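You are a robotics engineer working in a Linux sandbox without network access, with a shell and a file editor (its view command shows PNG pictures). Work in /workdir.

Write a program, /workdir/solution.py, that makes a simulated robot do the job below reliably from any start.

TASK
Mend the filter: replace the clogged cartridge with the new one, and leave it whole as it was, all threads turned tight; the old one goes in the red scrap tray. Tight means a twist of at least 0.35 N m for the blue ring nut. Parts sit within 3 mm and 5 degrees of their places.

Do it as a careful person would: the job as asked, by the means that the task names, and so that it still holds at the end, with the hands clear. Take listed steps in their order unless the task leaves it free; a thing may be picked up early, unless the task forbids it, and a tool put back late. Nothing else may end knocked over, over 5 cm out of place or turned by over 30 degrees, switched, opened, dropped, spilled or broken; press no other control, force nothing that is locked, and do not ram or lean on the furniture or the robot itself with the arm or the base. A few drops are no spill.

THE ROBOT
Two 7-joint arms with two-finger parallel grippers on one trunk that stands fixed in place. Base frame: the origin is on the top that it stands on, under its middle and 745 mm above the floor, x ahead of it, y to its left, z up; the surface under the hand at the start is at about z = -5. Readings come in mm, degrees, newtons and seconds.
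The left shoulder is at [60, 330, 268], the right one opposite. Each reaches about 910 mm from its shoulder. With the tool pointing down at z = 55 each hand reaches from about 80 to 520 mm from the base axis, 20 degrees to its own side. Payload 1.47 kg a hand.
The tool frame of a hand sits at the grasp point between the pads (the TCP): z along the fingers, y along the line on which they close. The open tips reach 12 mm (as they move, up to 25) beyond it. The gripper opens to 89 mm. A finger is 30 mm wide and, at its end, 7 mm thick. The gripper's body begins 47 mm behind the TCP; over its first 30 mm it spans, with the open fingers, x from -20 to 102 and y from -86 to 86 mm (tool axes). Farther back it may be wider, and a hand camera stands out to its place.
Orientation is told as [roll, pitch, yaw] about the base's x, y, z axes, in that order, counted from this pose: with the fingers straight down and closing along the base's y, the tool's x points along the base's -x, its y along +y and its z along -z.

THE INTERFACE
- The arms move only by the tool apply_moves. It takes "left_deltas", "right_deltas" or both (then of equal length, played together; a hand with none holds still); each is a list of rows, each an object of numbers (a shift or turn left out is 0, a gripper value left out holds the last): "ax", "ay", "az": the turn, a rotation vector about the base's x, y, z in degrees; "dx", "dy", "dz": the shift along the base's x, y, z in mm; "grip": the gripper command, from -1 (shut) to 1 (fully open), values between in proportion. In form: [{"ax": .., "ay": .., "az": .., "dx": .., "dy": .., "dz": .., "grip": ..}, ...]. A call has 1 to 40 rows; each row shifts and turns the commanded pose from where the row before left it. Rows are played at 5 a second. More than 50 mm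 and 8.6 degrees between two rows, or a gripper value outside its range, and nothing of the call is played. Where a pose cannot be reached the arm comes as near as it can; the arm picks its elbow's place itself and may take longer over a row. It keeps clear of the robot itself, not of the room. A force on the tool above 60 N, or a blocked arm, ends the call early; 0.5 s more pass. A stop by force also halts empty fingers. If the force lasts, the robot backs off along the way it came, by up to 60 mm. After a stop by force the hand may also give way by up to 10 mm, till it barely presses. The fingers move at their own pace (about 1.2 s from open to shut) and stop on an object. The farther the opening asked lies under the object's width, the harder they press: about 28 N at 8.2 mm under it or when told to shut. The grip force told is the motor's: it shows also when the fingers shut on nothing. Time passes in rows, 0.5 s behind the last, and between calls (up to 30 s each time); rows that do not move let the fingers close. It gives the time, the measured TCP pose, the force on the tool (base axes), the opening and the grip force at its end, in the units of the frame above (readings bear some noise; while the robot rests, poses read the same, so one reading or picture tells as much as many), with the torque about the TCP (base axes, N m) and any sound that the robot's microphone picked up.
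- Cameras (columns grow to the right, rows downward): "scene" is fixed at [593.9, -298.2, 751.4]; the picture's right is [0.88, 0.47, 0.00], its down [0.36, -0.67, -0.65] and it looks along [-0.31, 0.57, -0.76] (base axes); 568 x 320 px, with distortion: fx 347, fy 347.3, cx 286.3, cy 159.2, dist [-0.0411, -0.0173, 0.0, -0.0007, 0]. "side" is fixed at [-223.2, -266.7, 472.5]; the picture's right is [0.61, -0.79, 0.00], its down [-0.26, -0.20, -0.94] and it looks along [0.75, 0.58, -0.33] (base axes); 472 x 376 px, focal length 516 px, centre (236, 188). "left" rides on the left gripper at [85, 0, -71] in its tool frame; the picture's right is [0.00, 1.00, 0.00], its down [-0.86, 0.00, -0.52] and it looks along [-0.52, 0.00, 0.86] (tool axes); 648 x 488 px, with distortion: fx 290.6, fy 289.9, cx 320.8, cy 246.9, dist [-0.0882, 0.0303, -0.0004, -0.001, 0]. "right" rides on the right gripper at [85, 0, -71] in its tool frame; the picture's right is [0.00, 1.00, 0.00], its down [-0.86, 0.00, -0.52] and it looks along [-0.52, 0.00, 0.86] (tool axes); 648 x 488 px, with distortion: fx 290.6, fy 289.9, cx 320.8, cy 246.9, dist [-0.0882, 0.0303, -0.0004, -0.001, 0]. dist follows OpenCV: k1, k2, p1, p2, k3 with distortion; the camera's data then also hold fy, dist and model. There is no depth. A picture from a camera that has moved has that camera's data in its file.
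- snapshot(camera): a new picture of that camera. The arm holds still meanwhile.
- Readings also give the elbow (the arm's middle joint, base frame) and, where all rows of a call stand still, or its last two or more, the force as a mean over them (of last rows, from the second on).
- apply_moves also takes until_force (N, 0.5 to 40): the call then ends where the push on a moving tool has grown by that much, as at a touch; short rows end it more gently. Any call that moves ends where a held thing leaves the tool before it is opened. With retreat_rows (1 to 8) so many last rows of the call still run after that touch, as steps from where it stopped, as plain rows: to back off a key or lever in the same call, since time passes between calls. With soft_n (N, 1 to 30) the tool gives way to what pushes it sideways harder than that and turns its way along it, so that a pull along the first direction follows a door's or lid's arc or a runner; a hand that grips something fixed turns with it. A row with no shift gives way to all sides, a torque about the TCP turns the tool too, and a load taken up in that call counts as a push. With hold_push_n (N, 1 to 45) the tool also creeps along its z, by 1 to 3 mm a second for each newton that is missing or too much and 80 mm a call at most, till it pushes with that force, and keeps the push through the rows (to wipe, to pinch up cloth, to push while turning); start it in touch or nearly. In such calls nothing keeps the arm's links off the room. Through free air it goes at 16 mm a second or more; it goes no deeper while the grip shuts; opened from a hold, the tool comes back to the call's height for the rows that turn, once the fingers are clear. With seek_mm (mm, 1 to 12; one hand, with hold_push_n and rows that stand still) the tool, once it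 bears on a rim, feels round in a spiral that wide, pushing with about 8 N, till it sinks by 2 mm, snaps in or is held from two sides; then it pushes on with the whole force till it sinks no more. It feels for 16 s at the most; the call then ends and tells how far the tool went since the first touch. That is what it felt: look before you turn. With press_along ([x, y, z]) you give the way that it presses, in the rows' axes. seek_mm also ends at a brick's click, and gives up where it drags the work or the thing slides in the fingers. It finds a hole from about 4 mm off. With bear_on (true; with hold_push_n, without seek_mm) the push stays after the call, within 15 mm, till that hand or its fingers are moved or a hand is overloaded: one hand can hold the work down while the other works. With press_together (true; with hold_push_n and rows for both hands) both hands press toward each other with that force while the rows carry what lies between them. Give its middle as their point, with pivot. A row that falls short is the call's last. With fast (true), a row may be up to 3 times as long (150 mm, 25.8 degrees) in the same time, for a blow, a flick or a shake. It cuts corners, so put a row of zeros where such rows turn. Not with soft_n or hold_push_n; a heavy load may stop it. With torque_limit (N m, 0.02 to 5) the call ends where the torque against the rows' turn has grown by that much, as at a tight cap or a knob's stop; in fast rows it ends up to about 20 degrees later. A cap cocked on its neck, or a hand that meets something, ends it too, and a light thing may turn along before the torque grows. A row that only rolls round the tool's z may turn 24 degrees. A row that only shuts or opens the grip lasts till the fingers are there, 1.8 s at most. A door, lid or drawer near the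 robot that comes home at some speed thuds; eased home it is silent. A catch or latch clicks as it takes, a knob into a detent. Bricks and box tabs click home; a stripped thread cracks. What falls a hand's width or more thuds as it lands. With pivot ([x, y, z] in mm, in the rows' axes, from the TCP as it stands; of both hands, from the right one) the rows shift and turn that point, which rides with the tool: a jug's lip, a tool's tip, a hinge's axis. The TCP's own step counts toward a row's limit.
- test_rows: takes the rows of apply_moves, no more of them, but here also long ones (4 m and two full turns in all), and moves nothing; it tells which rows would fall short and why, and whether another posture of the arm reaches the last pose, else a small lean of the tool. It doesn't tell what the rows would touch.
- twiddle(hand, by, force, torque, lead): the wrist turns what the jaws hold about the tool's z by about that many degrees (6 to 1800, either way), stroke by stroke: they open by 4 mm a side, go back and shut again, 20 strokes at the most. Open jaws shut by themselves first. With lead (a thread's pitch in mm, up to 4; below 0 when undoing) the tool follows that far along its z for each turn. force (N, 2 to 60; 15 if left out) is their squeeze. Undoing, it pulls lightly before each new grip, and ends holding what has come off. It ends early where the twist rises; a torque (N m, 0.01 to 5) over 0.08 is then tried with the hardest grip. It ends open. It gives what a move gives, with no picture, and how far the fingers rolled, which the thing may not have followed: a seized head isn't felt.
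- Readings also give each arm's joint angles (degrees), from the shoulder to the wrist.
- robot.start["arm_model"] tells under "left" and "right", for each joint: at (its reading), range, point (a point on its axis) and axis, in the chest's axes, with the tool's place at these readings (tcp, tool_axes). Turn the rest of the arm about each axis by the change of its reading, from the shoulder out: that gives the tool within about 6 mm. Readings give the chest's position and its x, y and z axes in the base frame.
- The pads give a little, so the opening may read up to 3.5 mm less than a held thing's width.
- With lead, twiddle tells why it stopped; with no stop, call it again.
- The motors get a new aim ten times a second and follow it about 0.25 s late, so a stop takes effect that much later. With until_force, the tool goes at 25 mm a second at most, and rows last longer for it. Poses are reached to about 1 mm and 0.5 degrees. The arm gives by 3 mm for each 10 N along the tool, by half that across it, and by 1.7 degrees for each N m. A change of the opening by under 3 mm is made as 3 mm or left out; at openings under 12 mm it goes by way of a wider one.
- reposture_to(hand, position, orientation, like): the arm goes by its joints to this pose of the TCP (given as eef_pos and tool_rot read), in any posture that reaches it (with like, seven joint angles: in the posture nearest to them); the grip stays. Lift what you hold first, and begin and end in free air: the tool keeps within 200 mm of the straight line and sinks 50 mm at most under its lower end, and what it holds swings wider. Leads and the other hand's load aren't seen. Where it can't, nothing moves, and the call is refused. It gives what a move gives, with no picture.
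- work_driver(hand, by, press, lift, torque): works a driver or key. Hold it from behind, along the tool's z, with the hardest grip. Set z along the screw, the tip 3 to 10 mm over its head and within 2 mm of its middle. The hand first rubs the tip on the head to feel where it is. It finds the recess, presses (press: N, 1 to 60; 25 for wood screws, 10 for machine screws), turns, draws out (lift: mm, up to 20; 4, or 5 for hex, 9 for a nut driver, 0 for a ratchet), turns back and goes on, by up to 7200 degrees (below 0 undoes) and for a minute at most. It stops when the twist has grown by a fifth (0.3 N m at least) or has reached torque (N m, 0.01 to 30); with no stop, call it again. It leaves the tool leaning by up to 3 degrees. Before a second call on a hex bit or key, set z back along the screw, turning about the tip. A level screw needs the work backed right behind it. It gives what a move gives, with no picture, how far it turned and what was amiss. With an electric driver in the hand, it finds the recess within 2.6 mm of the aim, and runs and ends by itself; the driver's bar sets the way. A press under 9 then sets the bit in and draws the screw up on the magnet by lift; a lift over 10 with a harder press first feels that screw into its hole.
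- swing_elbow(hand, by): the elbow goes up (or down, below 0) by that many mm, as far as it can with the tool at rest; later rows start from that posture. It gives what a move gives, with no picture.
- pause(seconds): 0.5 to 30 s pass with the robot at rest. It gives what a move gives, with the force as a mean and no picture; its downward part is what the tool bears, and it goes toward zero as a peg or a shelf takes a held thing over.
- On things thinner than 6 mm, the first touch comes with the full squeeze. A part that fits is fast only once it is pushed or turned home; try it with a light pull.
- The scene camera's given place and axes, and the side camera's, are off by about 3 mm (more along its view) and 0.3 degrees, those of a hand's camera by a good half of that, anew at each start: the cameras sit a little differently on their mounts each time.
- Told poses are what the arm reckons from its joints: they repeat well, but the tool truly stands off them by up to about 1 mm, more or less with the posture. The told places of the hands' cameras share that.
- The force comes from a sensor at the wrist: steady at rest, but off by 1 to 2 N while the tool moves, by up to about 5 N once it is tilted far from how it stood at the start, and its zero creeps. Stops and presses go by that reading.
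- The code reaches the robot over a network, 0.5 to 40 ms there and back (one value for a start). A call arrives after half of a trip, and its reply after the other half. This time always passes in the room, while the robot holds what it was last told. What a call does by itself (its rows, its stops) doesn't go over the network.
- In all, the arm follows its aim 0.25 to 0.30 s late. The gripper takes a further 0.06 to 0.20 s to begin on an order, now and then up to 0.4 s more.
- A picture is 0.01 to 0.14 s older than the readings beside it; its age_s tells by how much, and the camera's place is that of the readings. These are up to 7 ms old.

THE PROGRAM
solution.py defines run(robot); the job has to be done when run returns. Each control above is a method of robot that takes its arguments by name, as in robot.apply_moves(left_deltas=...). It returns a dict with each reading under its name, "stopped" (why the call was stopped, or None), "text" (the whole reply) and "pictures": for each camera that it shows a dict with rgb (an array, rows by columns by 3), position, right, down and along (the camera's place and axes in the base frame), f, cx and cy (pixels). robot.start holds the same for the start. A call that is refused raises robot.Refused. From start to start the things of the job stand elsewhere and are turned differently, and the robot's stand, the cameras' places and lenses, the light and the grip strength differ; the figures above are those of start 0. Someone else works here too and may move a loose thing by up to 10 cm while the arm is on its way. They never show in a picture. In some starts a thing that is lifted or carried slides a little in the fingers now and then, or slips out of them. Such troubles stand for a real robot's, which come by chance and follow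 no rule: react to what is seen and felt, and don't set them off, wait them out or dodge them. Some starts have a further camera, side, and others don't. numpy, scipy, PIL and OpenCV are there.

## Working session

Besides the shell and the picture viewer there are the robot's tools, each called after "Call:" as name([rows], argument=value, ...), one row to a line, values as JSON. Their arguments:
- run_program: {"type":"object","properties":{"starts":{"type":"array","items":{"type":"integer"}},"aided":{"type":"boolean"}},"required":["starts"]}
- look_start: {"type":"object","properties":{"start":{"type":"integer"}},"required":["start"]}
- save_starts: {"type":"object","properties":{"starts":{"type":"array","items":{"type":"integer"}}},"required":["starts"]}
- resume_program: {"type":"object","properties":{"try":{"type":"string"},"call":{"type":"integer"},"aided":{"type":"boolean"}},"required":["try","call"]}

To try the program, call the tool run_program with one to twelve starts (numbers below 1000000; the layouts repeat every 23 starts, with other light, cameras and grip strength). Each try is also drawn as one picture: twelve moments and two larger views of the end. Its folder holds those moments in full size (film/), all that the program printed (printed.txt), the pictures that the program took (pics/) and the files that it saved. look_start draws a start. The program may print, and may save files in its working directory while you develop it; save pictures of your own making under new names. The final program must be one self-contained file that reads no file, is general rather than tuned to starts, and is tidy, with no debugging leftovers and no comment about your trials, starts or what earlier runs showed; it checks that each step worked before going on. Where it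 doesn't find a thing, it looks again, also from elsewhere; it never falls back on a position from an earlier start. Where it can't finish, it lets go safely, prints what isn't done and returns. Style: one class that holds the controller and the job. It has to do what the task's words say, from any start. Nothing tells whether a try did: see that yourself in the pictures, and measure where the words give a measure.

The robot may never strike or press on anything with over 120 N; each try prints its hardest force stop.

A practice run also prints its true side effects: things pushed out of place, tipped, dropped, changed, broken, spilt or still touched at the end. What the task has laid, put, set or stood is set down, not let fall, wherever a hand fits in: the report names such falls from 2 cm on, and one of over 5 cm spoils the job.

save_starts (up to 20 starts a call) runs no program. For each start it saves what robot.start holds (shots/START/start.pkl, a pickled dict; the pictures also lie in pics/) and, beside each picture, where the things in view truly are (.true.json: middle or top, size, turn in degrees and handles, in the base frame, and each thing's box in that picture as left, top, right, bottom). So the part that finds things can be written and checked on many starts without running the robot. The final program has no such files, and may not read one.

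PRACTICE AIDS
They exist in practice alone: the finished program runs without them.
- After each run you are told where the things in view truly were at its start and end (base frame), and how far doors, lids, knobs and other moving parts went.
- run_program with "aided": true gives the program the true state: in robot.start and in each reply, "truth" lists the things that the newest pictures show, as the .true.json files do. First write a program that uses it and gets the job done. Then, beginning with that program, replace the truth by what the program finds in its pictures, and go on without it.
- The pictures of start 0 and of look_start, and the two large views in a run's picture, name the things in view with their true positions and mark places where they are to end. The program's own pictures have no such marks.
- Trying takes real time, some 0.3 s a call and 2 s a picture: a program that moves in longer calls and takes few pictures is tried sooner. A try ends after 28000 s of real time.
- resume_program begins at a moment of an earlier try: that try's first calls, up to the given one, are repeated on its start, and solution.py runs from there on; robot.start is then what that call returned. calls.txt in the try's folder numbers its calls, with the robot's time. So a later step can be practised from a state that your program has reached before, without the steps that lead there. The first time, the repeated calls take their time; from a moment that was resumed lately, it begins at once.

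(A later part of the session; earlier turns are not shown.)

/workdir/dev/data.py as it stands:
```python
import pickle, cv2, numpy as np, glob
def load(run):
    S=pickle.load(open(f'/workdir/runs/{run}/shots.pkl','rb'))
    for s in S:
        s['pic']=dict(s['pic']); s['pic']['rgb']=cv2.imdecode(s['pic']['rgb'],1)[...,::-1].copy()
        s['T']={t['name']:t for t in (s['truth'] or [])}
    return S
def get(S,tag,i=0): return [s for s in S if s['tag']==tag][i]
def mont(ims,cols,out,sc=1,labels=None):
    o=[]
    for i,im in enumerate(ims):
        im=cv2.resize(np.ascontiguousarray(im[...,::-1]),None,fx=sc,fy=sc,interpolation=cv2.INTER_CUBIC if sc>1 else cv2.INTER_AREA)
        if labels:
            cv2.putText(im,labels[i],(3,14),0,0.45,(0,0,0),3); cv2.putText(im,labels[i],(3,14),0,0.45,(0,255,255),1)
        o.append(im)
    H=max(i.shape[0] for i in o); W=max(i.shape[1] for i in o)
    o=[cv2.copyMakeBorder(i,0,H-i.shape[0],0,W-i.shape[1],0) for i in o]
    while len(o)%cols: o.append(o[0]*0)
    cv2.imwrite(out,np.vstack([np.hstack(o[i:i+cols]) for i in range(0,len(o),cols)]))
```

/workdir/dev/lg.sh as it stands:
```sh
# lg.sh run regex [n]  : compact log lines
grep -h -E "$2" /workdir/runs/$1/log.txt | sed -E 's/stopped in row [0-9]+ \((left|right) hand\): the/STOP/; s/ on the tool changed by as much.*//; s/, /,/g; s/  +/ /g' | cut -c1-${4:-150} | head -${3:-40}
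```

```bash
cd /workdir && for r in 24 25 26 27 28 29 30 31 32 33; do echo "=== $r"; bash dev/lg.sh 015_start$r '^  \* |left the tool' 60 170; done
```

```text
=== 24
 * hold [-0.29 -0.17 -0.37] [ 0.01 0. -0. ] [0.52] [0.55]
 * rest [0.09 0.8 0.4 ]
 * hold [ 1.67 -0.13 -0.79] [-0.02 0. -0. ] [0.51] [0.49]
 * rest [-0.56 0.12 -0.09]
 * hold [0.59 0.2 0.09] [ 0. 0. -0.] [0.45] [0.46]
 * hold [ 0.62 -0.13 0.13] [-0.04 0. -0. ] [0.59] [0.61]
 * rest [-0.87 1.8 -0.65]
 * hold [-0.14 0.33 0.56] [ 0. 0. -0.] [0.5] [0.55]
 * rest [-1.83 2.56 -1.09]
#159 fit/locate/views_around/travel/lift l t275 [176.3,112.4,254.4] [0.1,-0.2,148.8] F [0.1,0.2,-0.2] T 0.0 gap 0.0 j7 4 STOP held thing left the tool; the commanded pose
 * TROUBLE the new cartridge slipped out of the fingers
 * TROUBLE the new cartridge is nowhere to be seen
 * TROUBLE the new cartridge is nowhere to be seen
=== 25
 * hold [-0.57 0.15 -0.18] [ 0.01 0. -0. ] [0.52] [0.53]
 * rest [-0.15 -0.24 0.01]
 * hold [ 1.89 0.21 -0.17] [-0.03 0. -0. ] [0.46] [0.58]
 * rest [-0.93 -0.92 0.23]
 * hold [ 0.7 0.24 -0.89] [-0.01 0. -0. ] [0.46] [0.51]
 * hold [ 1.34 0.13 -0.34] [ 0. 0. -0.] [0.39] [0.54]
 * rest [-0.5 -0.78 -0.85]
 * hold [ 1.07 0.28 -0.21] [-0.01 0. -0. ] [0.42] [0.53]
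 * rest [ 0.22 -1.65 -0.34]
 * hold [-1.55 -0.24 2.21] [-0.01 0. 0. ] [0.67] [0.63]
 * touch (0,0) -0.15 86.4
 * hold [ 0.37 -0.33 0.65] [-0.01 0. -0. ] [0.43] [0.51]
 * touch (0,0) 21.17 24.53
 * pressed 8 21.37
 * pressed 16 21.37
 * pressed 24 21.37
 * TROUBLE the seal disc does not go home
 * TROUBLE the new cartridge cannot be made out
 * TROUBLE the new cartridge cannot be made out
=== 26
 * hold [ 0.65 -0.16 -0.63] [ 0.01 0. -0. ] [0.54] [0.55]
 * rest [-0.26 1.4 1.21]
 * hold [ 1.05 -0.17 -0.15] [-0.02 0. -0. ] [0.48] [0.5]
 * rest [0.37 0.2 0.11]
 * hold [ 0.53 -0.54 -0.4 ] [-0.01 0. -0. ] [0.43] [0.51]
 * hold [ 0.92 -0.15 -0.61] [ 0.02 0. -0. ] [0.47] [0.51]
 * rest [-0.45 0.53 -0.82]
 * hold [ 0.98 -0.43 0.38] [-0.02 0. -0. ] [0.36] [0.55]
 * rest [-0.17 0.13 -1.37]
 * hold [ 0.55 0.1 -0.98] [-0. 0. -0.] [0.56] [0.56]
 * touch (0,0) 1.34 78.33
 * pressed 8 1.34
 * hold [ 1.75 -0.09 -0.5 ] [-0. 0. 0.] [0.31] [0.5]
 * touch (0,0) 6.96 22.24
 * pressed 8 6.86
 * pressed 16 -0.04
 * hold [ 1.45 -0.25 0.56] [-0.01 0. -0. ] [0.21] [0.46]
 * touch (0,0) 0.47 10.64
 * hold [-0.39 -0.34 0.87] [ 0.01 0. -0. ] [0.51] [0.61]
 * touch (0,0) 6.72 10.64
 * twists [ 0.2 0. -0.02]
 * twists [0.2 0.21 0.25 0.22 0.74]
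=== 27
 * hold [-0.03 0.41 -0.82] [ 0. 0. -0.] [0.56] [0.62]
 * rest [-0.18 -1.61 1.35]
 * hold [-0.74 0.23 -0.03] [ 0.06 0. -0. ] [0.58] [0.59]
 * rest [-1.14 -2.19 0.68]
 * hold [0.13 0.22 0. ] [ 0. 0. -0.] [0.36] [0.37]
 * hold [ 0.9 0.37 -1.25] [ 0.03 0. -0. ] [0.5] [0.58]
 * rest [ 1.06 -3.12 -0. ]
 * hold [ 1.32 -0.26 -1.31] [ 0. 0. -0.] [0.52] [0.58]
 * rest [ 0.97 -1.15 2.26]
 * hold [-1.58 -0.24 3.05] [-0.01 0. -0. ] [0.59] [0.54]
 * touch (0,0) 78.04 80.0
 * pressed 8 0.54
 * hold [ 0.37 0.22 -0.38] [ 0. 0. -0.] [0.57] [0.59]
 * touch (0,0) -0.01 22.72
 * hold [ 1.44 0.04 -0.25] [-0.01 0. -0. ] [0.38] [0.57]
 * touch (0,0) 1.12 10.86
 * hold [-0.68 0.18 1.03] [ 0. 0. -0.] [0.57] [0.6]
 * touch (0,0) 7.71 10.86
 * twists [0.2 0.47 0.38 0.55 0.49 0.6 ]
=== 28
 * hold [-0.51 0.02 -0.73] [-0. 0. -0.] [0.41] [0.51]
 * rest [1.2 1.88 0.98]
 * hold [ 1.4 0.38 -1.14] [-0.02 0. -0. ] [0.38] [0.43]
 * rest [1.89 1.3 0.81]
 * hold [ 1.49 0.2 -0.69] [ 0. 0. -0.] [0.51] [0.61]
 * hold [ 0.99 0.45 -1.6 ] [-0.01 0. -0. ] [0.39] [0.48]
 * rest [ 2.24 -0.45 1.11]
 * hold [0.74 0.19 1.39] [ 0. 0. -0.] [0.52] [0.59]
 * rest [ 4. -1.31 -1.51]
 * hold [ 1.84 -0.07 -1.91] [ 0.01 0. -0. ] [0.44] [0.51]
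 * touch (0,0) 76.5 79.58
 * pressed 8 -0.4
 * hold [ 0.98 -0.03 -0.03] [ 0.02 0. -0. ] [0.07] [0.16]
 * touch (0,0) 18.83 22.6
 * pressed 8 -4.37
 * hold [ 2.42 0.04 -1.07] [-0.03 0. -0. ] [0.28] [0.46]
 * touch (0,0) 0.6 10.81
 * hold [ 2.78 0.28 -1.17] [ 0.11 0. -0.01] [0.02] [0.3]
 * touch (0,0) -0.17 10.81
 * twists [0.2 0.29 0.32 0.45 0.55 0.49 0.67]
=== 29
 * hold [-0.19 -0.11 -1.12] [ 0. 0. -0.] [0.37] [0.5]
 * rest [ 1.73 -1.85 1.43]
 * hold [ 0.55 -0. -0.25] [-0.01 0. -0. ] [0.38] [0.4]
 * rest [ 0.32 -2.3 0.77]
 * hold [ 0.12 0.09 -1.88] [-0. 0. -0.] [0.42] [0.5]
 * hold [ 0.52 0.08 -1.19] [-0.02 0. -0. ] [0.44] [0.53]
 * rest [ 0.39 -2.55 1.23]
 * hold [ 1.29 -0.18 -0.24] [-0.01 0. -0. ] [0.45] [0.57]
 * rest [ 1.18 -2.36 -0.33]
 * hold [ 0.91 -0.29 -0.62] [-0. 0. -0.] [0.38] [0.45]
 * touch (0,0) -1.0 81.58
 * TROUBLE the fingers missed the seal disc
 * hold [ 1.6 0.28 -0.87] [-0.01 0. -0. ] [0.4] [0.52]
 * touch (0,0) 19.12 23.17
 * pressed 8 0.52
 * hold [0.2 0.11 0.03] [-0.02 0. -0. ] [0.4] [0.41]
 * touch (0,0) 1.24 11.08
 * pressed 8 1.24
 * hold [-0.38 0.16 -0.1 ] [0. 0. 0.] [0.44] [0.43]
 * touch (0,0) 7.03 11.08
 * twists [0.2 0.45 0.52 0.51 0.72]
=== 30
 * hold [-0.3 -0.01 -1.12] [ 0.01 0. -0. ] [0.34] [0.48]
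 * rest [0.69 1. 0.48]
 * hold [ 2.17 0.22 -1.11] [-0.02 0. -0. ] [0.42] [0.47]
 * rest [0.99 0.52 0.03]
 * hold [ 1.18 -0.01 -1.05] [ 0.02 0. -0. ] [0.43] [0.47]
 * hold [ 1.44 0.01 -0.84] [-0.01 0. -0. ] [0.52] [0.58]
 * rest [-0.76 1.26 -0.82]
 * hold [ 0.54 0.35 -0.5 ] [-0. 0. 0.] [0.52] [0.58]
 * rest [ 1.01 1.47 -0.36]
 * hold [-0.75 -0.29 1.32] [-0. 0. 0.] [0.6] [0.58]
 * touch (0,0) 0.99 83.68
 * hold [ 1.81 0.31 -0.54] [-0.01 0. -0. ] [0.35] [0.49]
 * touch (0,0) -1.07 23.76
 * hold [ 0.88 -0.11 0.88] [-0.01 0. -0. ] [0.3] [0.49]
 * touch (0,0) -0.05 11.36
 * hold [0.32 0.13 0.32] [ 0.01 0. -0. ] [0.53] [0.59]
 * touch (0,0) 5.61 11.36
 * twists [0.2 0.13 0.46 0.17 0.4 0.14 0.35 0.34 0.47 0.25 0.29 0.49 0.59 0.31]
 * twists [0.2 0.36 0.47 0.44 0.44 0.47 0.53 0.56 0.67]
=== 31
 * hold [ 0.08 0.03 -0.76] [-0. 0. 0.] [0.47] [0.48]
 * rest [ 0.75 -0.44 1.07]
 * hold [0.73 0.04 0.05] [-0.01 0. -0. ] [0.49] [0.56]
 * rest [ 1.74 -0.39 0.39]
 * hold [ 0.65 0.06 -0.69] [ 0. 0. -0.] [0.56] [0.58]
 * hold [ 1. 0.01 -0.27] [-0.02 0. -0. ] [0.18] [0.22]
 * rest [ 1.21 -1.74 -4.13]
#119 take_from_helper/send_helper/swing_helper/move_helper r t214 [389.6,-67.7,350.2] [121.9,89.9,-5.1] F [-2.1,4.1,1.0] T -0.59 gap 0.0 j7 -141 heard: thud STOP held thi
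 * TROUBLE the right arm was stopped: STOP held thing left the tool; the commanded pose is now the measured one
 * TROUBLE the clogged cartridge is nowhere to be seen
 * TROUBLE the clogged cartridge cannot be made out
=== 32
 * hold [-0.34 -0.12 -1.29] [ 0.01 0. -0. ] [0.28] [0.5]
 * rest [-0.66 0.72 0.13]
 * hold [ 0.39 0.31 -0.07] [-0.02 0. -0. ] [0.64] [0.66]
 * rest [-0.58 -0.2 -1.04]
 * hold [-0.31 0.2 -0.37] [0. 0. 0.] [0.49] [0.51]
 * hold [ 0.37 0.13 -1.4 ] [ 0.02 0. -0. ] [0.46] [0.51]
 * rest [-2.07 -0.89 -1.29]
 * hold [ 0.63 -0.13 0.02] [-0.01 0. -0. ] [0.49] [0.57]
 * rest [-3.51 -1.58 -1.14]
 * hold [-0.23 -0.05 -0.45] [-0. 0. -0.] [0.55] [0.55]
 * touch (0,0) -1.14 82.15
 * hold [ 0.65 -0.36 -0.33] [0. 0. 0.] [0.47] [0.55]
 * touch (0,0) -0.99 23.33
 * hold [ 1.05 -0.41 -0.09] [-0.02 0. -0. ] [0.35] [0.43]
 * touch (0,0) 0.38 11.16
 * hold [-0.99 -0.06 0.74] [ 0.01 0. -0. ] [0.48] [0.48]
 * touch (0,0) 4.71 11.16
 * twists [0.2 0.25 0.06 0.06]
 * twists [0.2 0.02 0.06]
 * twists [0.2 0.06 0.05]
 * twists [0.2 0.02 0.02]
 * twists [0.2 0.05 0.03]
 * TROUBLE the ring nut does not get tight
 * twists [ 0.2 -0.04 0.02]
 * twists [0.2 0.23 0.42 0.39 0.48 0.57 0.59 0.82]
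=== 33
 * hold [-0.29 -0.11 -0.37] [ 0. 0. -0.] [0.6] [0.62]
 * rest [ 1. -1. 1.15]
 * hold [ 1.6 -0.43 -0.68] [-0.02 0. -0. ] [0.47] [0.59]
 * rest [ 0.16 -0.46 0.83]
 * hold [-0.38 -0.03 -0.18] [ 0.01 0. -0. ] [0.24] [0.26]
#107 hand_over/pull_off/lift l t186 [341.2,132.7,475.7] [0.3,-0.2,-110.2] F [0.1,-0.4,-0.2] T 0.01 gap 0.0 j7 85 STOP held thing left the tool; the commanded pose is now 
 * TROUBLE the left arm was stopped: STOP held thing left the tool; the commanded pose is now the measured one
#123 send_helper/swing_helper/move_helper r t213 [466.2,-217.9,350.2] [25.4,89.8,-124.5] F [0.4,-0.6,0.5] T 0.12 gap 0.0 j7 -146 heard: thud STOP held thing left the tool
 * TROUBLE the right arm was stopped: STOP held thing left the tool; the commanded pose is now the measured one
 * hold [ 1.95 -0.3 -1.12] [-0.04 0. -0. ] [0.16] [0.24]
 * rest [ 0.1 0.53 -3.45]
 * TROUBLE the clogged cartridge is nowhere to be seen
```

```bash
cd /workdir && L(){ awk -v a=$2 -v b=$3 '/^#/{n=substr($1,2)+0} n>=a&&n<=b' runs/$1/log.txt | sed -E 's/stopped in row [0-9]+ \((left|right) hand\): the/STOP/; s/ on the tool changed by as much.*//; s/, /,/g; s/  +/ /g' | cut -c1-${4:-165}; }; declare -f L > dev/L.sh; echo 'L "$@"' >> dev/L.sh; echo 24; L 015_start24 148 162; echo 31; L 015_start31 97 121; echo 33; L 015_start33 98 124
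```

```text
24
#148 pick/grasp/locate/views_around/roll l t258 [449.4,413.8,205.0] [-0.2,-0.1,41.9] F [-0.3,0.2,-0.2] T 0.0 gap 88.9 j7 -140
#149 pick/grasp/locate/views_around/travel l t261 [175.1,116.9,204.9] [0.0,0.1,-31.4] F [-0.6,0.1,-0.3] T 0.0 gap 88.9 j7 -147
#151 pick/grasp/locate/views_around/roll l t264 [175.2,117.0,205.3] [0.0,-0.1,149.0] F [-0.1,0.4,-0.4] T -0.01 gap 88.9 j7 4
#152 pick/grasp/locate/views_around/travel l t265 [175.2,117.0,205.1] [0.1,-0.1,148.8] F [-0.1,0.3,-0.3] T 0.0 gap 88.9 j7 3
 search 12 0.56 [176. 112. 92.36] [0. 0. 1.]
 refine [176.19 112.13 94.03] 1.05 [0.46 0.68]
#154 pick/grasp/steer l t266 [173.7,114.6,164.0] [0.0,-0.2,148.8] F [-0.0,-0.0,-0.4] T 0.0 gap 40.3 j7 3
#155 pick/grasp/steer l t269 [175.7,112.5,125.4] [0.0,-0.2,148.8] F [-0.2,0.2,-0.2] T 0.0 gap 40.3 j7 3
#156 pick/grasp/steer l t270 [176.5,111.9,122.1] [0.0,-0.2,148.8] F [-0.2,0.2,-0.3] T 0.0 gap 40.3 j7 3
#157 pick/grasp/grip l t272 [176.5,111.9,122.1] [0.0,-0.2,148.8] F [-0.2,0.2,-0.3] T 0.01 gap 14.8 j7 3
#158 pick/lift l t273 [176.6,112.1,142.0] [0.0,-0.2,148.8] F [0.1,0.2,-1.2] T -0.01 gap 14.8 j7 3
== load ('new cartridge',) mounted [('filter',)]
#159 fit/locate/views_around/travel/lift l t275 [176.3,112.4,254.4] [0.1,-0.2,148.8] F [0.1,0.2,-0.2] T 0.0 gap 0.0 j7 4 STOP held thing left the tool; the commanded
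 * TROUBLE the new cartridge slipped out of the fingers
== load () mounted [('filter',)]
#160 pick/grasp/locate/views_around/travel l t277 [175.7,112.2,306.6] [0.1,0.0,-152.2] F [-0.4,0.4,-0.3] T -0.01 gap 88.9 j7 51
 true new cartridge [216,122,-2,65,-68,98]
#162 pick/grasp/locate/views_around/roll l t280 [176.2,112.6,306.0] [0.0,0.1,28.0] F [-0.1,0.3,0.0] T 0.0 gap 88.9 j7 -94
31
#97 hand_over/travel/lift l t167 [432.6,198.0,289.2] [0.2,-0.2,70.5] F [0.0,0.4,-1.2] T 0.01 gap 22.8 j7 -91
#98 hand_over/travel l t172 [340.4,128.8,390.7] [0.1,-0.1,-110.4] F [-0.3,0.1,-1.0] T 0.02 gap 22.8 j7 88
 true black seal disc [341,130,357,375,88,0]
 true clogged cartridge [341,130,274,383,88,0]
 * hold [ 0.65 0.06 -0.69] [ 0. 0. -0.] [0.56] [0.58]
#100 hand_over/steer l t174 [340.8,128.7,422.9] [-0.1,-0.4,-109.9] F [-0.5,0.2,-0.6] T 0.01 gap 22.8 j7 89
#101 hand_over/send_helper/reposture r t180 [298.5,17.4,349.3] [168.6,89.9,58.5] F [-1.5,3.6,1.4] T -0.38 gap 88.9 j7 -137
#102 hand_over/send_helper/slide_helper/move_helper r t182 [340.7,130.0,350.5] [-172.7,89.9,77.2] F [-1.7,3.5,1.3] T -0.42 gap 88.9 j7 -152
#103 hand_over/grip r t184 [340.5,129.9,350.2] [-179.8,89.9,70.1] F [-1.9,3.5,1.2] T -0.41 gap 33.9 j7 -152
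#104 hand_over/pull_off/lift l t186 [341.0,129.2,435.6] [-0.2,-0.4,-110.0] F [0.4,1.2,-12.7] T 0.01 gap 22.8 j7 89
#105 hand_over/pull_off/lift l t188 [340.7,128.6,479.3] [-0.1,-0.4,-110.0] F [-0.2,0.5,-0.6] T 0.01 gap 22.8 j7 91
 true black seal disc [341,129,445,464,87,1]
 true clogged cartridge [341,130,306,416,88,0]
 search 3 0.45 [340.87 129.05 390.33] [0. 0. 1.]
== load ('seal disc',) mounted [('filter',)]
#107 send_helper/slide_helper/move_helper r t190 [299.1,17.0,350.2] [-170.2,89.9,79.8] F [-1.7,3.5,0.8] T -0.43 gap 33.6 j7 -136
#108 send_helper/swing_helper/move_helper r t193 [466.2,-217.2,350.4] [138.4,90.0,-11.6] F [-2.5,5.0,0.0] T -0.84 gap 33.6 j7 -147
#109 park/travel l t198 [198.1,153.8,208.1] [-0.2,-0.1,67.8] F [-0.2,0.2,-0.5] T 0.01 gap 22.4 j7 -65
 true black seal disc [198,153,179,197,-97,0]
 true clogged cartridge [466,-218,306,415,44,0]
 * hold [ 1. 0.01 -0.27] [-0.02 0. -0. ] [0.18] [0.22]
#112 park/set_down/steer l t200 [198.2,154.8,52.3] [-0.2,-0.5,68.0] F [-0.4,-0.1,-0.2] T 0.02 gap 22.4 j7 -64
#113 park/set_down/lift l t203 [198.2,154.5,26.7] [-0.1,-0.4,68.0] F [-0.1,0.0,0.0] T 0.02 gap 22.4 j7 -64 STOP force
 * rest [ 1.21 -1.74 -4.13]
#114 park/set_down/release/grip l t204 [198.2,154.5,26.7] [-0.1,-0.4,68.0] F [-0.1,0.1,-0.1] T 0.01 gap 42.0 j7 -64
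#115 park/set_down/release/lift l t206 [198.1,154.9,72.4] [-0.2,-0.4,68.0] F [0.1,0.1,-0.5] T 0.01 gap 42.0 j7 -64
== load () mounted [('filter',)]
#116 take_from_helper/travel/lift l t207 [197.8,154.7,194.4] [-0.2,-0.4,68.0] F [-0.3,0.1,-0.1] T 0.02 gap 42.0 j7 -64
#117 take_from_helper/travel l t210 [198.1,154.1,470.1] [-0.1,-0.4,68.0] F [-0.3,0.6,-0.0] T 0.02 gap 42.0 j7 -64
#118 take_from_helper/travel l t212 [341.1,128.0,469.9] [0.2,-0.3,69.9] F [-0.0,0.3,-0.1] T 0.01 gap 42.0 j7 -73
#119 take_from_helper/send_helper/swing_helper/move_helper r t214 [389.6,-67.7,350.2] [121.9,89.9,-5.1] F [-2.1,4.1,1.0] T -0.59 gap 0.0 j7 -141 heard: thud STOP hel
 * TROUBLE the right arm was stopped: STOP held thing left the tool; the commanded pose is now the measured one
== load () mounted [('filter',)]
#120 grip r t216 [389.4,-67.5,350.1] [124.8,89.9,-2.0] F [-2.0,4.0,1.0] T -0.59 gap 88.9 j7 -140
#121 send_helper/slide_helper/move_helper r t218 [298.7,16.7,349.8] [121.4,89.9,-5.5] F [-2.0,4.0,1.1] T -0.6 gap 88.9 j7 -143
33
#98 pull_off/lift l t164 [450.6,150.5,247.8] [-0.1,-0.1,65.2] F [0.2,-0.3,-0.5] T 0.0 gap 22.3 j7 -92
== load ('seal disc','clogged cartridge') mounted [('filter',)]
#99 hand_over/travel/lift l t165 [450.8,150.0,284.5] [-0.1,-0.1,65.2] F [0.1,0.0,-0.6] T 0.0 gap 22.3 j7 -92
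#100 hand_over/travel l t171 [340.5,130.9,387.7] [0.1,-0.2,-110.2] F [-0.1,-0.3,-0.4] T 0.01 gap 13.7 j7 82
 true black seal disc [340,130,343,361,85,0]
 true clogged cartridge [340,131,261,368,85,0]
 * hold [-0.38 -0.03 -0.18] [ 0.01 0. -0. ] [0.24] [0.26]
#102 hand_over/steer l t172 [340.8,132.1,418.5] [0.1,-0.2,-110.3] F [-0.0,-0.2,-0.2] T 0.01 gap 13.7 j7 83
#103 hand_over/send_helper/reposture r t178 [298.7,17.2,349.7] [-2.2,90.0,-112.2] F [0.3,-0.7,0.8] T 0.09 gap 88.9 j7 -137
#104 hand_over/send_helper/slide_helper/move_helper r t180 [339.8,129.9,350.5] [-13.9,90.0,-123.9] F [0.5,-0.8,0.7] T 0.11 gap 88.9 j7 -151
#105 hand_over/grip r t182 [340.1,129.7,350.3] [-7.4,90.0,-117.5] F [0.4,-0.8,0.6] T 0.02 gap 33.1 j7 -151
#106 hand_over/pull_off/lift l t184 [341.2,133.0,430.4] [0.0,0.0,-110.2] F [0.1,0.6,-13.7] T 0.05 gap 13.7 j7 83
#107 hand_over/pull_off/lift l t186 [341.2,132.7,475.7] [0.3,-0.2,-110.2] F [0.1,-0.4,-0.2] T 0.01 gap 0.0 j7 85 STOP held thing left the tool; the commanded pose is
 * TROUBLE the left arm was stopped: STOP held thing left the tool; the commanded pose is now the measured one
== load () mounted [('filter',)]
#108 take_from_helper/travel l t187 [341.2,133.1,470.0] [0.1,-0.2,-110.2] F [0.1,-0.2,-0.3] T 0.01 gap 0.0 j7 85
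#109 take_from_helper/travel l t192 [338.7,130.0,470.0] [0.0,0.0,70.0] F [0.0,-0.2,0.0] T 0.01 gap 0.0 j7 -80
#110 take_from_helper/grasp/locate/views_around/travel l t193 [339.4,131.2,467.0] [0.0,0.0,69.7] F [0.2,-0.2,-0.2] T 0.01 gap 73.4 j7 -80
 true black seal disc [340,131,374,391,85,0]
 true clogged cartridge [340,132,292,399,85,0]
#112 take_from_helper/grasp/locate/views_around/roll l t196 [339.2,131.6,467.2] [0.1,0.0,-110.0] F [0.1,-0.3,-0.2] T 0.01 gap 88.9 j7 86
#113 take_from_helper/grasp/locate/views_around/travel l t197 [339.2,131.6,467.3] [0.1,0.0,-110.4] F [0.1,-0.4,-0.2] T 0.01 gap 88.9 j7 85
 search 12 0.34 [340.43 130.93 379.51] [-0. 0. 1.]
 refine [340.59 131.14 377.21] 0.97 [0.37 0.38]
#115 take_from_helper/grasp/steer l t198 [339.3,131.5,451.5] [0.1,0.0,-110.4] F [0.1,-0.5,-0.5] T 0.01 gap 49.0 j7 85
#116 take_from_helper/grasp/steer l t201 [340.5,131.6,413.2] [0.1,0.0,-110.4] F [0.0,-0.2,-0.1] T 0.02 gap 49.0 j7 83
#117 take_from_helper/grasp/steer l t203 [341.1,131.3,409.1] [0.1,0.0,-110.4] F [0.2,-0.4,-0.1] T 0.01 gap 49.0 j7 83
#118 take_from_helper/grasp/grip l t204 [340.9,131.4,409.0] [0.0,0.0,-110.4] F [-0.5,-0.2,-0.1] T 0.03 gap 22.0 j7 83
#119 take_from_helper/pull_off/lift l t206 [341.0,131.6,422.2] [0.0,0.0,-110.4] F [-0.6,1.0,-10.2] T 0.01 gap 22.0 j7 83
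#120 take_from_helper/pull_off/lift l t208 [341.2,131.1,467.8] [0.1,0.0,-110.4] F [0.0,-0.3,-0.1] T 0.01 gap 22.0 j7 85
 true black seal disc [341,131,432,450,85,0]
 search 3 0.4 [340.59 130.14 377.21] [-0. 0. 1.]
== load ('seal disc',) mounted [('filter',)]
#122 send_helper/slide_helper/move_helper r t210 [298.3,16.8,350.3] [-11.6,90.0,-121.6] F [0.0,-0.4,0.3] T 0.02 gap 33.1 j7 -135
#123 send_helper/swing_helper/move_helper r t213 [466.2,-217.9,350.2] [25.4,89.8,-124.5] F [0.4,-0.6,0.5] T 0.12 gap 0.0 j7 -146 heard: thud STOP held thing left the
 * TROUBLE the right arm was stopped: STOP held thing left the tool; the commanded pose is now the measured one
== load ('seal disc',) mounted [('filter',)]
#124 grip r t215 [466.2,-217.9,349.8] [23.1,89.8,-126.9] F [0.3,-0.6,0.5] T 0.11 gap 88.9 j7 -146
```

```bash
cd /workdir && grep -n "== load" runs/015_start25/log.txt | tail -8; awk '/== load \(.new cartridge/{f=1} f' runs/015_start25/log.txt | sed -E 's/stopped in row [0-9]+ \((left|right) hand\): the/STOP/; s/ on the tool changed by as much.*//; s/, /,/g; s/  +/ /g' | cut -c1-150 | grep -v views_around | head -48
```

```text
166:== load ('clogged cartridge',) mounted [('filter',)]
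184:== load () mounted [('filter',)]
196:== load ('new cartridge',) mounted [('filter',)]
215:== load () mounted [('new cartridge', 'filter')]
228:== load ('seal disc',) mounted [('new cartridge', 'filter')]
252:== load ('seal disc',) mounted [('new cartridge', 'filter')]
342:== load ('seal disc',) mounted [('new cartridge', 'filter')]
427:    log('== load', s.load, 'mounted', [p for p in s.piles if NECK in p]); return super().advance()
== load ('new cartridge',) mounted [('filter',)]
 true new cartridge [427,78,182,300,57,1]
 true new cartridge [461,138,183,300,-123,0]
 search 12 0.58 [443.55 110.78 122.75] [0. 0. 1.]
 refine [443.31 110.93 122.45] 1.07 [0.55 0.62]
 * hold [-1.55 -0.24 2.21] [-0.01 0. 0. ] [0.67] [0.63]
#166 fit/travel l t285 [443.4,107.7,300.9] [0.0,-0.3,60.5] F [0.3,-0.2,-0.5] T 0.0 gap 14.8 j7 -88
#167 fit/steer l t287 [443.1,107.8,253.5] [-0.1,-0.7,60.5] F [0.5,-0.1,-0.6] T 0.0 gap 14.8 j7 -88
#168 fit/steer l t288 [443.0,110.4,248.9] [-0.1,-0.7,60.5] F [0.4,-0.1,-0.4] T 0.0 gap 14.8 j7 -88
#169 fit/steer l t290 [442.8,110.6,246.0] [-0.1,-0.7,60.5] F [0.4,-0.4,-0.4] T 0.0 gap 14.8 j7 -88
#170 fit l t298 [442.8,110.9,165.2] [-0.1,-0.7,60.5] F [0.3,-0.2,0.0] T 0.0 gap 14.8 j7 -89
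#171 fit l t301 [443.0,110.6,150.6] [-0.1,-0.7,60.5] F [0.4,0.1,0.2] T 0.0 gap 14.8 j7 -89 STOP force
 * touch (0,0) -0.15 86.4
#172 fit/grip l t302 [443.0,110.6,150.6] [-0.1,-0.7,60.5] F [0.6,-0.0,-0.1] T 0.0 gap 34.4 j7 -89
#173 fit/lift l t303 [442.9,110.3,195.7] [-0.1,-0.7,60.5] F [0.3,0.0,0.3] T 0.0 gap 34.4 j7 -88
== load () mounted [('new cartridge','filter')]
 true new cartridge [444,110,32,149,-124,0]
 search 12 0.53 [323.56 285.51 -3.25] [0. 0. 1.]
 refine [324.37 285.04 -4.48] 1.07 [0.51 0.51]
#180 pick/grasp/steer l t315 [325.3,281.3,70.4] [-0.1,-0.2,80.5] F [0.8,-0.2,-0.3] T 0.0 gap 50.8 j7 -67
#181 pick/grasp/steer l t318 [325.2,285.4,31.8] [-0.1,-0.1,80.5] F [0.6,-0.1,0.1] T 0.0 gap 50.8 j7 -69
#182 pick/grasp/steer l t320 [324.3,284.8,28.3] [-0.1,-0.1,80.5] F [0.4,-0.1,0.1] T 0.0 gap 50.8 j7 -70
#183 pick/grasp/grip l t321 [324.3,284.8,28.3] [-0.1,-0.1,80.5] F [0.4,-0.1,0.2] T 0.0 gap 25.2 j7 -70
#184 pick/lift l t323 [324.3,284.9,48.5] [-0.1,-0.1,80.6] F [0.5,0.0,-0.2] T -0.01 gap 25.2 j7 -68
== load ('seal disc',) mounted [('new cartridge','filter')]
 true black seal disc [428,77,183,202,-28,0]
 true black seal disc [462,138,183,202,153,0]
 search 12 0.67 [443.31 110.93 122.45] [0. 0. 1.]
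 refine [443.19 110.9 122.95] 1.07 [0.66 0.7 ]
 * hold [ 0.37 -0.33 0.65] [-0.01 0. -0. ] [0.43] [0.51]
#192 fit/travel l t335 [443.9,107.6,216.0] [-0.1,0.0,60.6] F [0.3,-0.5,-0.2] T 0.0 gap 25.2 j7 -89
#193 fit/steer l t336 [444.1,107.3,196.5] [-0.1,0.0,60.6] F [0.5,-0.4,-0.2] T 0.0 gap 25.2 j7 -89
#194 fit/steer l t338 [443.4,111.0,191.6] [-0.1,0.0,60.6] F [0.4,-0.1,-0.1] T -0.01 gap 25.2 j7 -90
#195 fit/steer l t339 [442.6,110.0,189.5] [-0.1,0.0,60.6] F [0.4,-0.3,-0.2] T 0.0 gap 25.2 j7 -89
#196 fit l t342 [443.1,110.2,176.9] [-0.1,0.0,60.6] F [0.2,-0.3,0.5] T 0.0 gap 25.2 j7 -89 STOP force
 * touch (0,0) 21.17 24.53
#197 fit l t343 [444.1,109.6,177.1] [-0.1,0.0,60.6] F [-0.4,0.4,1.6] T 0.0 gap 25.2 j7 -89 STOP force
#198 fit l t345 [444.1,109.6,177.1] [-0.1,0.0,60.6] F [0.0,-0.1,0.8] T 0.0 gap 25.2 j7 -89 STOP force
 * pressed 8 21.37
#199 fit l t347 [444.1,109.6,177.1] [-0.1,0.0,60.6] F [-0.7,0.2,1.3] T 0.0 gap 25.2 j7 -89 STOP force
 * pressed 16 21.37
#200 fit l t349 [444.2,109.6,177.1] [-0.1,0.0,60.6] F [-1.0,0.5,1.8] T 0.0 gap 25.2 j7 -89 STOP force
 * pressed 24 21.37
 * TROUBLE the seal disc does not go home
== load ('seal disc',) mounted [('new cartridge','filter')]
 true new cartridge [431,91,75,199,-26,12]
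 true black seal disc [431,80,184,204,-27,1]
 true limescale filter [431,102,-6,147,-139,9]
```

```bash
cd /workdir && awk '/== load \(.seal disc.,\) mounted \[\(.new/{f=1} f' runs/015_start28/log.txt | sed -E 's/stopped in row [0-9]+ \((left|right) hand\): the/STOP/; s/ on the tool changed by as much.*//; s/, /,/g; s/  +/ /g' | cut -c1-140 | grep -E "true|\*|grip|==|pick/lift" | head -48
```

```text
== load ('seal disc',) mounted [('new cartridge','filter')]
 true black seal disc [410,-18,169,186,124,0]
 true black seal disc [456,35,168,186,-56,0]
 * hold [ 0.98 -0.03 -0.03] [ 0.02 0. -0. ] [0.07] [0.16]
 * touch (0,0) 18.83 22.6
 * pressed 8 -4.37
#200 fit/grip l t350 [427.8,11.0,137.8] [-0.2,-0.3,49.0] F [-0.2,-0.1,-0.1] T 0.0 gap 42.4 j7 -52
== load () mounted [('seal disc','new cartridge','filter')]
 true new cartridge [427,11,26,133,-79,0]
 true black seal disc [428,11,108,125,-56,0]
#211 pick/grasp/grip l t368 [294.3,63.9,26.9] [-0.2,-0.1,11.3] F [-0.2,-0.3,-0.1] T 0.0 gap 32.0 j7 -68
#212 pick/lift l t369 [294.0,64.4,46.5] [-0.2,0.0,11.3] F [-0.1,-0.2,-0.4] T -0.01 gap 32.0 j7 -69
== load ('dome',) mounted [('seal disc','new cartridge','filter')]
 true white filter dome [409,-17,164,196,91,0]
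 true white filter dome [455,36,164,195,-89,0]
 * hold [ 2.42 0.04 -1.07] [-0.03 0. -0. ] [0.28] [0.46]
 * touch (0,0) 0.6 10.81
#225 fit/grip l t392 [428.6,10.1,146.5] [-0.1,-0.2,48.8] F [-0.2,-0.1,0.0] T 0.0 gap 51.6 j7 -52
== load () mounted [('dome','seal disc','new cartridge','filter')]
 true white filter dome [428,11,112,143,-89,0]
#236 pick/grasp/grip l t409 [289.3,-26.1,19.9] [-0.2,-0.4,32.5] F [-0.1,-0.2,-0.0] T 0.0 gap 51.2 j7 -42
#237 pick/lift l t410 [289.4,-25.6,39.4] [-0.2,-0.4,32.5] F [-0.1,-0.3,-0.6] T 0.0 gap 51.2 j7 -43
== load ('ring nut',) mounted [('dome','seal disc','new cartridge','filter')]
 true blue ring nut [409,-18,165,186,-118,0]
 true blue ring nut [455,36,170,191,64,0]
 * hold [ 2.78 0.28 -1.17] [ 0.11 0. -0.01] [0.02] [0.3]
 * touch (0,0) -0.17 10.81
#250 fit/tighten/regrip_nut/grip l t435 [428.4,10.5,127.2] [-0.1,-0.5,48.8] F [-0.1,-0.2,-0.4] T 0.0 gap 65.3 j7 -51
#251 fit/tighten/regrip_nut/roll l t437 [427.8,10.1,127.0] [-0.2,-0.5,-131.1] F [0.3,-0.2,-0.3] T -0.01 gap 65.3 j7 109
#252 fit/tighten/regrip_nut l t438 [429.0,10.7,127.1] [-0.1,-0.4,-131.4] F [0.2,-0.2,-0.2] T -0.01 gap 65.3 j7 108
#253 fit/tighten/regrip_nut/grip l t439 [428.7,11.0,127.1] [-0.1,-0.6,-131.4] F [0.1,-0.5,0.0] T 0.01 gap 51.2 j7 108
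#256 fit/tighten/regrip_nut/grip l t448 [428.5,10.9,126.0] [-0.2,-0.7,18.7] F [0.0,-0.2,-0.5] T 0.0 gap 65.3 j7 -79
#257 fit/tighten/regrip_nut/roll l t451 [428.8,11.3,126.3] [-0.3,-0.6,-130.8] F [-0.1,-0.4,-0.1] T 0.0 gap 65.3 j7 109
#258 fit/tighten/regrip_nut l t452 [427.8,10.0,126.3] [-0.3,-0.5,-131.0] F [-0.2,-0.3,-0.4] T -0.01 gap 65.3 j7 109
#259 fit/tighten/regrip_nut/grip l t454 [428.0,10.0,126.4] [-0.2,-0.5,-131.1] F [-0.2,-0.1,-0.3] T -0.01 gap 51.2 j7 109
#262 fit/tighten/regrip_nut/grip l t462 [428.1,11.1,124.1] [-0.1,-0.4,18.6] F [0.8,-0.1,-0.1] T -0.01 gap 65.3 j7 -79
#263 fit/tighten/regrip_nut/roll l t465 [428.2,10.6,124.2] [-0.1,-0.5,-130.9] F [-0.4,-0.1,-0.3] T -0.01 gap 65.3 j7 110
#264 fit/tighten/regrip_nut l t466 [428.4,11.7,125.3] [-0.1,-0.4,-131.2] F [0.0,-0.3,-0.3] T -0.01 gap 65.7 j7 109
#265 fit/tighten/regrip_nut/grip l t467 [429.1,11.1,125.1] [-0.1,-0.4,-131.2] F [0.3,-0.2,-0.1] T -0.02 gap 51.2 j7 109
#268 fit/tighten/regrip_nut/grip l t476 [428.3,10.7,123.8] [-0.1,-0.5,18.2] F [-0.0,-0.3,-0.4] T 0.0 gap 65.3 j7 -79
#269 fit/tighten/regrip_nut/roll l t479 [428.7,11.6,124.3] [-0.2,-0.5,-131.2] F [-0.5,-0.2,-0.3] T 0.0 gap 65.3 j7 109
#270 fit/tighten/regrip_nut l t480 [428.0,10.3,123.2] [-0.2,-0.5,-131.3] F [-0.1,-0.3,-0.5] T -0.01 gap 65.3 j7 110
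#271 fit/tighten/regrip_nut/grip l t481 [428.2,10.4,123.4] [-0.1,-0.5,-131.3] F [0.1,-0.6,-0.1] T 0.0 gap 51.2 j7 109
#274 fit/tighten/regrip_nut/grip l t490 [427.8,11.3,121.7] [-0.1,-0.6,18.5] F [0.7,-0.7,-0.4] T -0.01 gap 65.3 j7 -79
#275 fit/tighten/regrip_nut/roll l t493 [428.1,11.8,121.9] [-0.3,-0.6,-131.2] F [0.2,-0.6,-0.5] T -0.01 gap 65.3 j7 110
#276 fit/tighten/regrip_nut l t494 [428.4,11.0,121.8] [-0.3,-0.6,-131.5] F [-0.1,-0.1,-0.2] T -0.01 gap 65.3 j7 110
#277 fit/tighten/regrip_nut/grip l t495 [428.6,10.8,121.9] [-0.2,-0.6,-131.5] F [-0.0,-0.0,-0.1] T -0.03 gap 51.2 j7 110
 * twists [0.2 0.29 0.32 0.45 0.55 0.49 0.67]
```

```bash
cd /workdir && for r in 24 25 26 27 28 29 30 31 32 33; do echo "=== $r"; bash dev/lg.sh 015_start$r 'hand_over/pull_off/lift' 2 130;  done; cat runs/015_start25/printed.txt | tail -20; ls runs/015_start25; sed -n 194,201p runs/015_start25/calls.txt | cut -c1-400
```

```text
=== 24
#104 hand_over/pull_off/lift l t180 [337.9,129.8,435.9] [0.0,-0.1,-110.0] F [0.1,0.2,-2.6] T 0.0 gap 24.8 j7 91
#105 hand_over/pull_off/lift l t182 [337.5,129.6,477.2] [0.0,-0.1,-110.0] F [-0.3,0.5,-0.2] T -0.01 gap 24.8 j7 93
=== 25
#104 hand_over/pull_off/lift l t176 [338.1,128.7,433.5] [0.0,0.1,-110.0] F [0.0,2.4,-12.7] T -0.01 gap 25.2 j7 88
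#105 hand_over/pull_off/lift l t178 [338.1,127.5,479.3] [0.1,-0.3,-109.6] F [0.2,-0.3,-0.0] T -0.01 gap 25.2 j7 90
=== 26
#111 hand_over/pull_off/lift l t196 [339.9,131.8,432.2] [-0.1,0.2,-109.6] F [3.5,1.0,-13.0] T 0.0 gap 22.6 j7 89
#112 hand_over/pull_off/lift l t198 [339.6,130.1,477.5] [0.1,0.2,-109.7] F [0.1,0.3,-0.3] T 0.0 gap 22.6 j7 91
=== 27
#111 hand_over/pull_off/lift l t198 [340.3,126.6,433.4] [-0.1,0.1,-110.3] F [-0.2,1.7,-13.1] T 0.0 gap 22.8 j7 90
#112 hand_over/pull_off/lift l t199 [340.1,126.5,478.1] [0.1,0.1,-110.3] F [0.0,0.1,0.3] T 0.0 gap 22.8 j7 92
=== 28
#104 hand_over/pull_off/lift l t181 [341.5,130.9,430.9] [-0.7,0.0,-110.1] F [-2.2,2.3,-11.0] T 0.01 gap 22.8 j7 90
#105 hand_over/pull_off/lift l t183 [342.3,129.7,477.3] [0.0,-0.1,-110.1] F [-0.1,-0.2,0.0] T 0.0 gap 22.4 j7 91
=== 29
#111 hand_over/pull_off/lift l t198 [341.1,127.7,435.7] [-0.2,0.0,-110.1] F [-1.1,1.0,-10.0] T 0.01 gap 22.7 j7 94
#112 hand_over/pull_off/lift l t200 [341.0,126.9,478.3] [-0.1,0.0,-110.1] F [-0.4,-0.1,-0.7] T 0.02 gap 22.7 j7 95
=== 30
#114 hand_over/pull_off/lift l t202 [339.7,130.7,437.6] [0.2,0.0,-110.1] F [1.1,0.8,-6.0] T -0.01 gap 24.3 j7 84
#115 hand_over/pull_off/lift l t204 [339.8,130.9,479.0] [0.0,-0.3,-110.0] F [0.9,0.5,-0.1] T -0.01 gap 24.3 j7 86
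=== 31
#104 hand_over/pull_off/lift l t186 [341.0,129.2,435.6] [-0.2,-0.4,-110.0] F [0.4,1.2,-12.7] T 0.01 gap 22.8 j7 89
#105 hand_over/pull_off/lift l t188 [340.7,128.6,479.3] [-0.1,-0.4,-110.0] F [-0.2,0.5,-0.6] T 0.01 gap 22.8 j7 91
=== 32
#111 hand_over/pull_off/lift l t198 [338.2,130.4,438.5] [-0.2,0.4,-110.4] F [0.3,0.2,-4.1] T 0.0 gap 24.0 j7 94
#112 hand_over/pull_off/lift l t200 [338.3,130.3,479.8] [-0.2,0.3,-110.4] F [-0.1,-0.0,-0.2] T 0.0 gap 24.0 j7 96
=== 33
#106 hand_over/pull_off/lift l t184 [341.2,133.0,430.4] [0.0,0.0,-110.2] F [0.1,0.6,-13.7] T 0.05 gap 13.7 j7 83
#107 hand_over/pull_off/lift l t186 [341.2,132.7,475.7] [0.3,-0.2,-110.2] F [0.1,-0.4,-0.2] T 0.01 gap 0.0 j7 85 STOP held thing l
the seal disc does not go home
the new cartridge cannot be made out
the new cartridge cannot be made out
EXC RuntimeError('the new cartridge cannot be made out')
calls.txt
film
film.png
log.txt
pics
printed.txt
shots.pkl
solution.py
194 338.1 s apply_moves
195 339.4 s apply_moves
196 341.6 s apply_moves
197 343.2 s apply_moves
198 344.6 s apply_moves
199 346.6 s apply_moves
200 349.0 s apply_moves
201 349.9 s apply_moves
```

```bash
cd /workdir; python3 - <<'E'
import json
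for t in json.load(open('start0/pics/000_scene.true.json')) if False else []: print(t)
E
ls shots | head -30; ls shots/0 shots/0/pics
```

```text
0
1
10
11
12
13
14
15
16
17
18
19
2
20
21
22
3
4
5
6
7
8
9
shots/0:
pics
start.pkl

shots/0/pics:
000_left.json
000_left.png
000_left.true.json
000_right.json
000_right.png
000_right.true.json
000_scene.json
000_scene.png
000_scene.true.json
000_side.json
000_side.png
000_side.true.json
```

```bash
cd /workdir && python3 - <<'E'
import json,sys
sys.path.insert(0,'dev')
from data import *
d=json.load(open('shots/0/pics/000_scene.true.json'))
for t in (d if isinstance(d,list) else d.get('things',d)): print({k:v for k,v in t.items() if k not in('box',)})
import pickle
s=pickle.load(open('shots/0/start.pkl','rb'))
m=s['arm_model']['left']
print(m if not isinstance(m,dict) else json.dumps(m))
ims=[];lab=[]
for r,ks in (('015_start24',(0,-1,161)),('015_start31',(0,-3)),('015_start33',(-3,))):
    S=load(r)
    for k in ks:
        s=S[k] if k<=0 else [x for x in S if x['n']>=k][0]
        ims.append(s['pic']['rgb']);lab.append(r+' '+str(s['n']))
mont(ims,3,'v.png',0.9,lab)
E
```

```text
{'name': 'new cartridge', 'centre': [411.0, -5.0, 54.0], 'size': [35.0, 35.0, 110.0], 'yaw': -106.0, 'tilt': 0, 'foot_top_z': [-1.0, 109.0]}
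{'name': 'white filter dome', 'centre': [436.0, 144.0, 133.0], 'size': [44.0, 44.0, 32.0], 'yaw': -105.0, 'tilt': 0, 'foot_top_z': [117.0, 149.0]}
{'name': 'blue ring nut', 'centre': [436.0, 144.0, 114.0], 'size': [54.0, 54.0, 21.0], 'yaw': -105.0, 'tilt': 0, 'foot_top_z': [104.0, 125.0]}
{'name': 'clogged cartridge', 'centre': [436.0, 144.0, 84.0], 'size': [35.0, 35.0, 110.0], 'yaw': -105.0, 'tilt': 0, 'foot_top_z': [29.0, 139.0]}
{'name': 'filter scrap', 'top': [429.0, 340.0, -1.0], 'size': [139.0, 139.0], 'yaw': -98.0}
{'name': 'spares tray', 'centre': [411.0, -5.0, 3.0], 'size': [110.0, 110.0, 16.0], 'yaw': -106.0, 'tilt': 0, 'foot_top_z': [-5.0, 11.0]}
{'name': 'limescale filter leaflet', 'centre': [617.0, 66.0, 127.0], 'size': [420.0, 193.0, 265.0], 'yaw': -103.0, 'tilt': 0, 'foot_top_z': [-5.0, 260.0]}
{'name': 'limescale filter', 'centre': [436.0, 144.0, 54.0], 'size': [150.0, 110.0, 118.0], 'yaw': -105.0, 'tilt': 0, 'foot_top_z': [-5.0, 113.0]}
{'name': 'red scrap tray', 'centre': [429.0, 340.0, 10.0], 'size': [149.0, 149.0, 31.0], 'yaw': -98.0, 'tilt': 0, 'foot_top_z': [-5.0, 26.0]}
{'name': 'yellow t-shirt', 'centre': [537.0, -233.0, 30.0], 'corners': [[485.0, -323.0, 1.0], [620.0, -321.0, 2.0], [596.0, -161.0, 5.0], [450.0, -141.0, -1.0]], 'top_z': 123.0, 'own_corners': [[461.0, -209.0, -4.0], [539.0, -210.0, -4.0], [529.0, -333.0, -4.0], [497.0, -148.0, -2.0]], 'lies_open': 0.17, 'neck': [613.0, -308.0, -4.0]}
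{"at": [63.94, -47.02, -35.28, 126.24, -25.17, 94.37, -143.94], "range": [[-175.0, 175.0], [-116.0, 118.0], [-175.0, 175.0], [-3.0, 181.0], [-175.0, 175.0], [-95.0, 178.0], [-175.0, 175.0]], "point": [[60.0, 330.0, 0.0], [60.0, 330.0, 0.0], [-34.2, 522.6, 199.8], [5.9, 509.6, 231.1], [296.7, 338.4, 328.1], [296.7, 338.4, 328.1], [358.4, 293.6, 231.2]], "axis": [[0.0, 0.0, -1.0], [0.8983, 0.4394, 0.0], [0.3214, -0.6572, -0.6817], [0.5603, 0.7124, -0.4226], [-0.8057, 0.5871, -0.0787], [0.5888, 0.8083, 0.0015], [-0.0029, 0.0002, 1.0]], "slides": [false, false, false, false, false, false, false], "tcp": [358.9, 293.6, 81.4], "tool_axes": [[-1.0, 0.0001, -0.0029], [0.0001, 1.0, -0.0002], [0.0029, -0.0002, -1.0]]}
```

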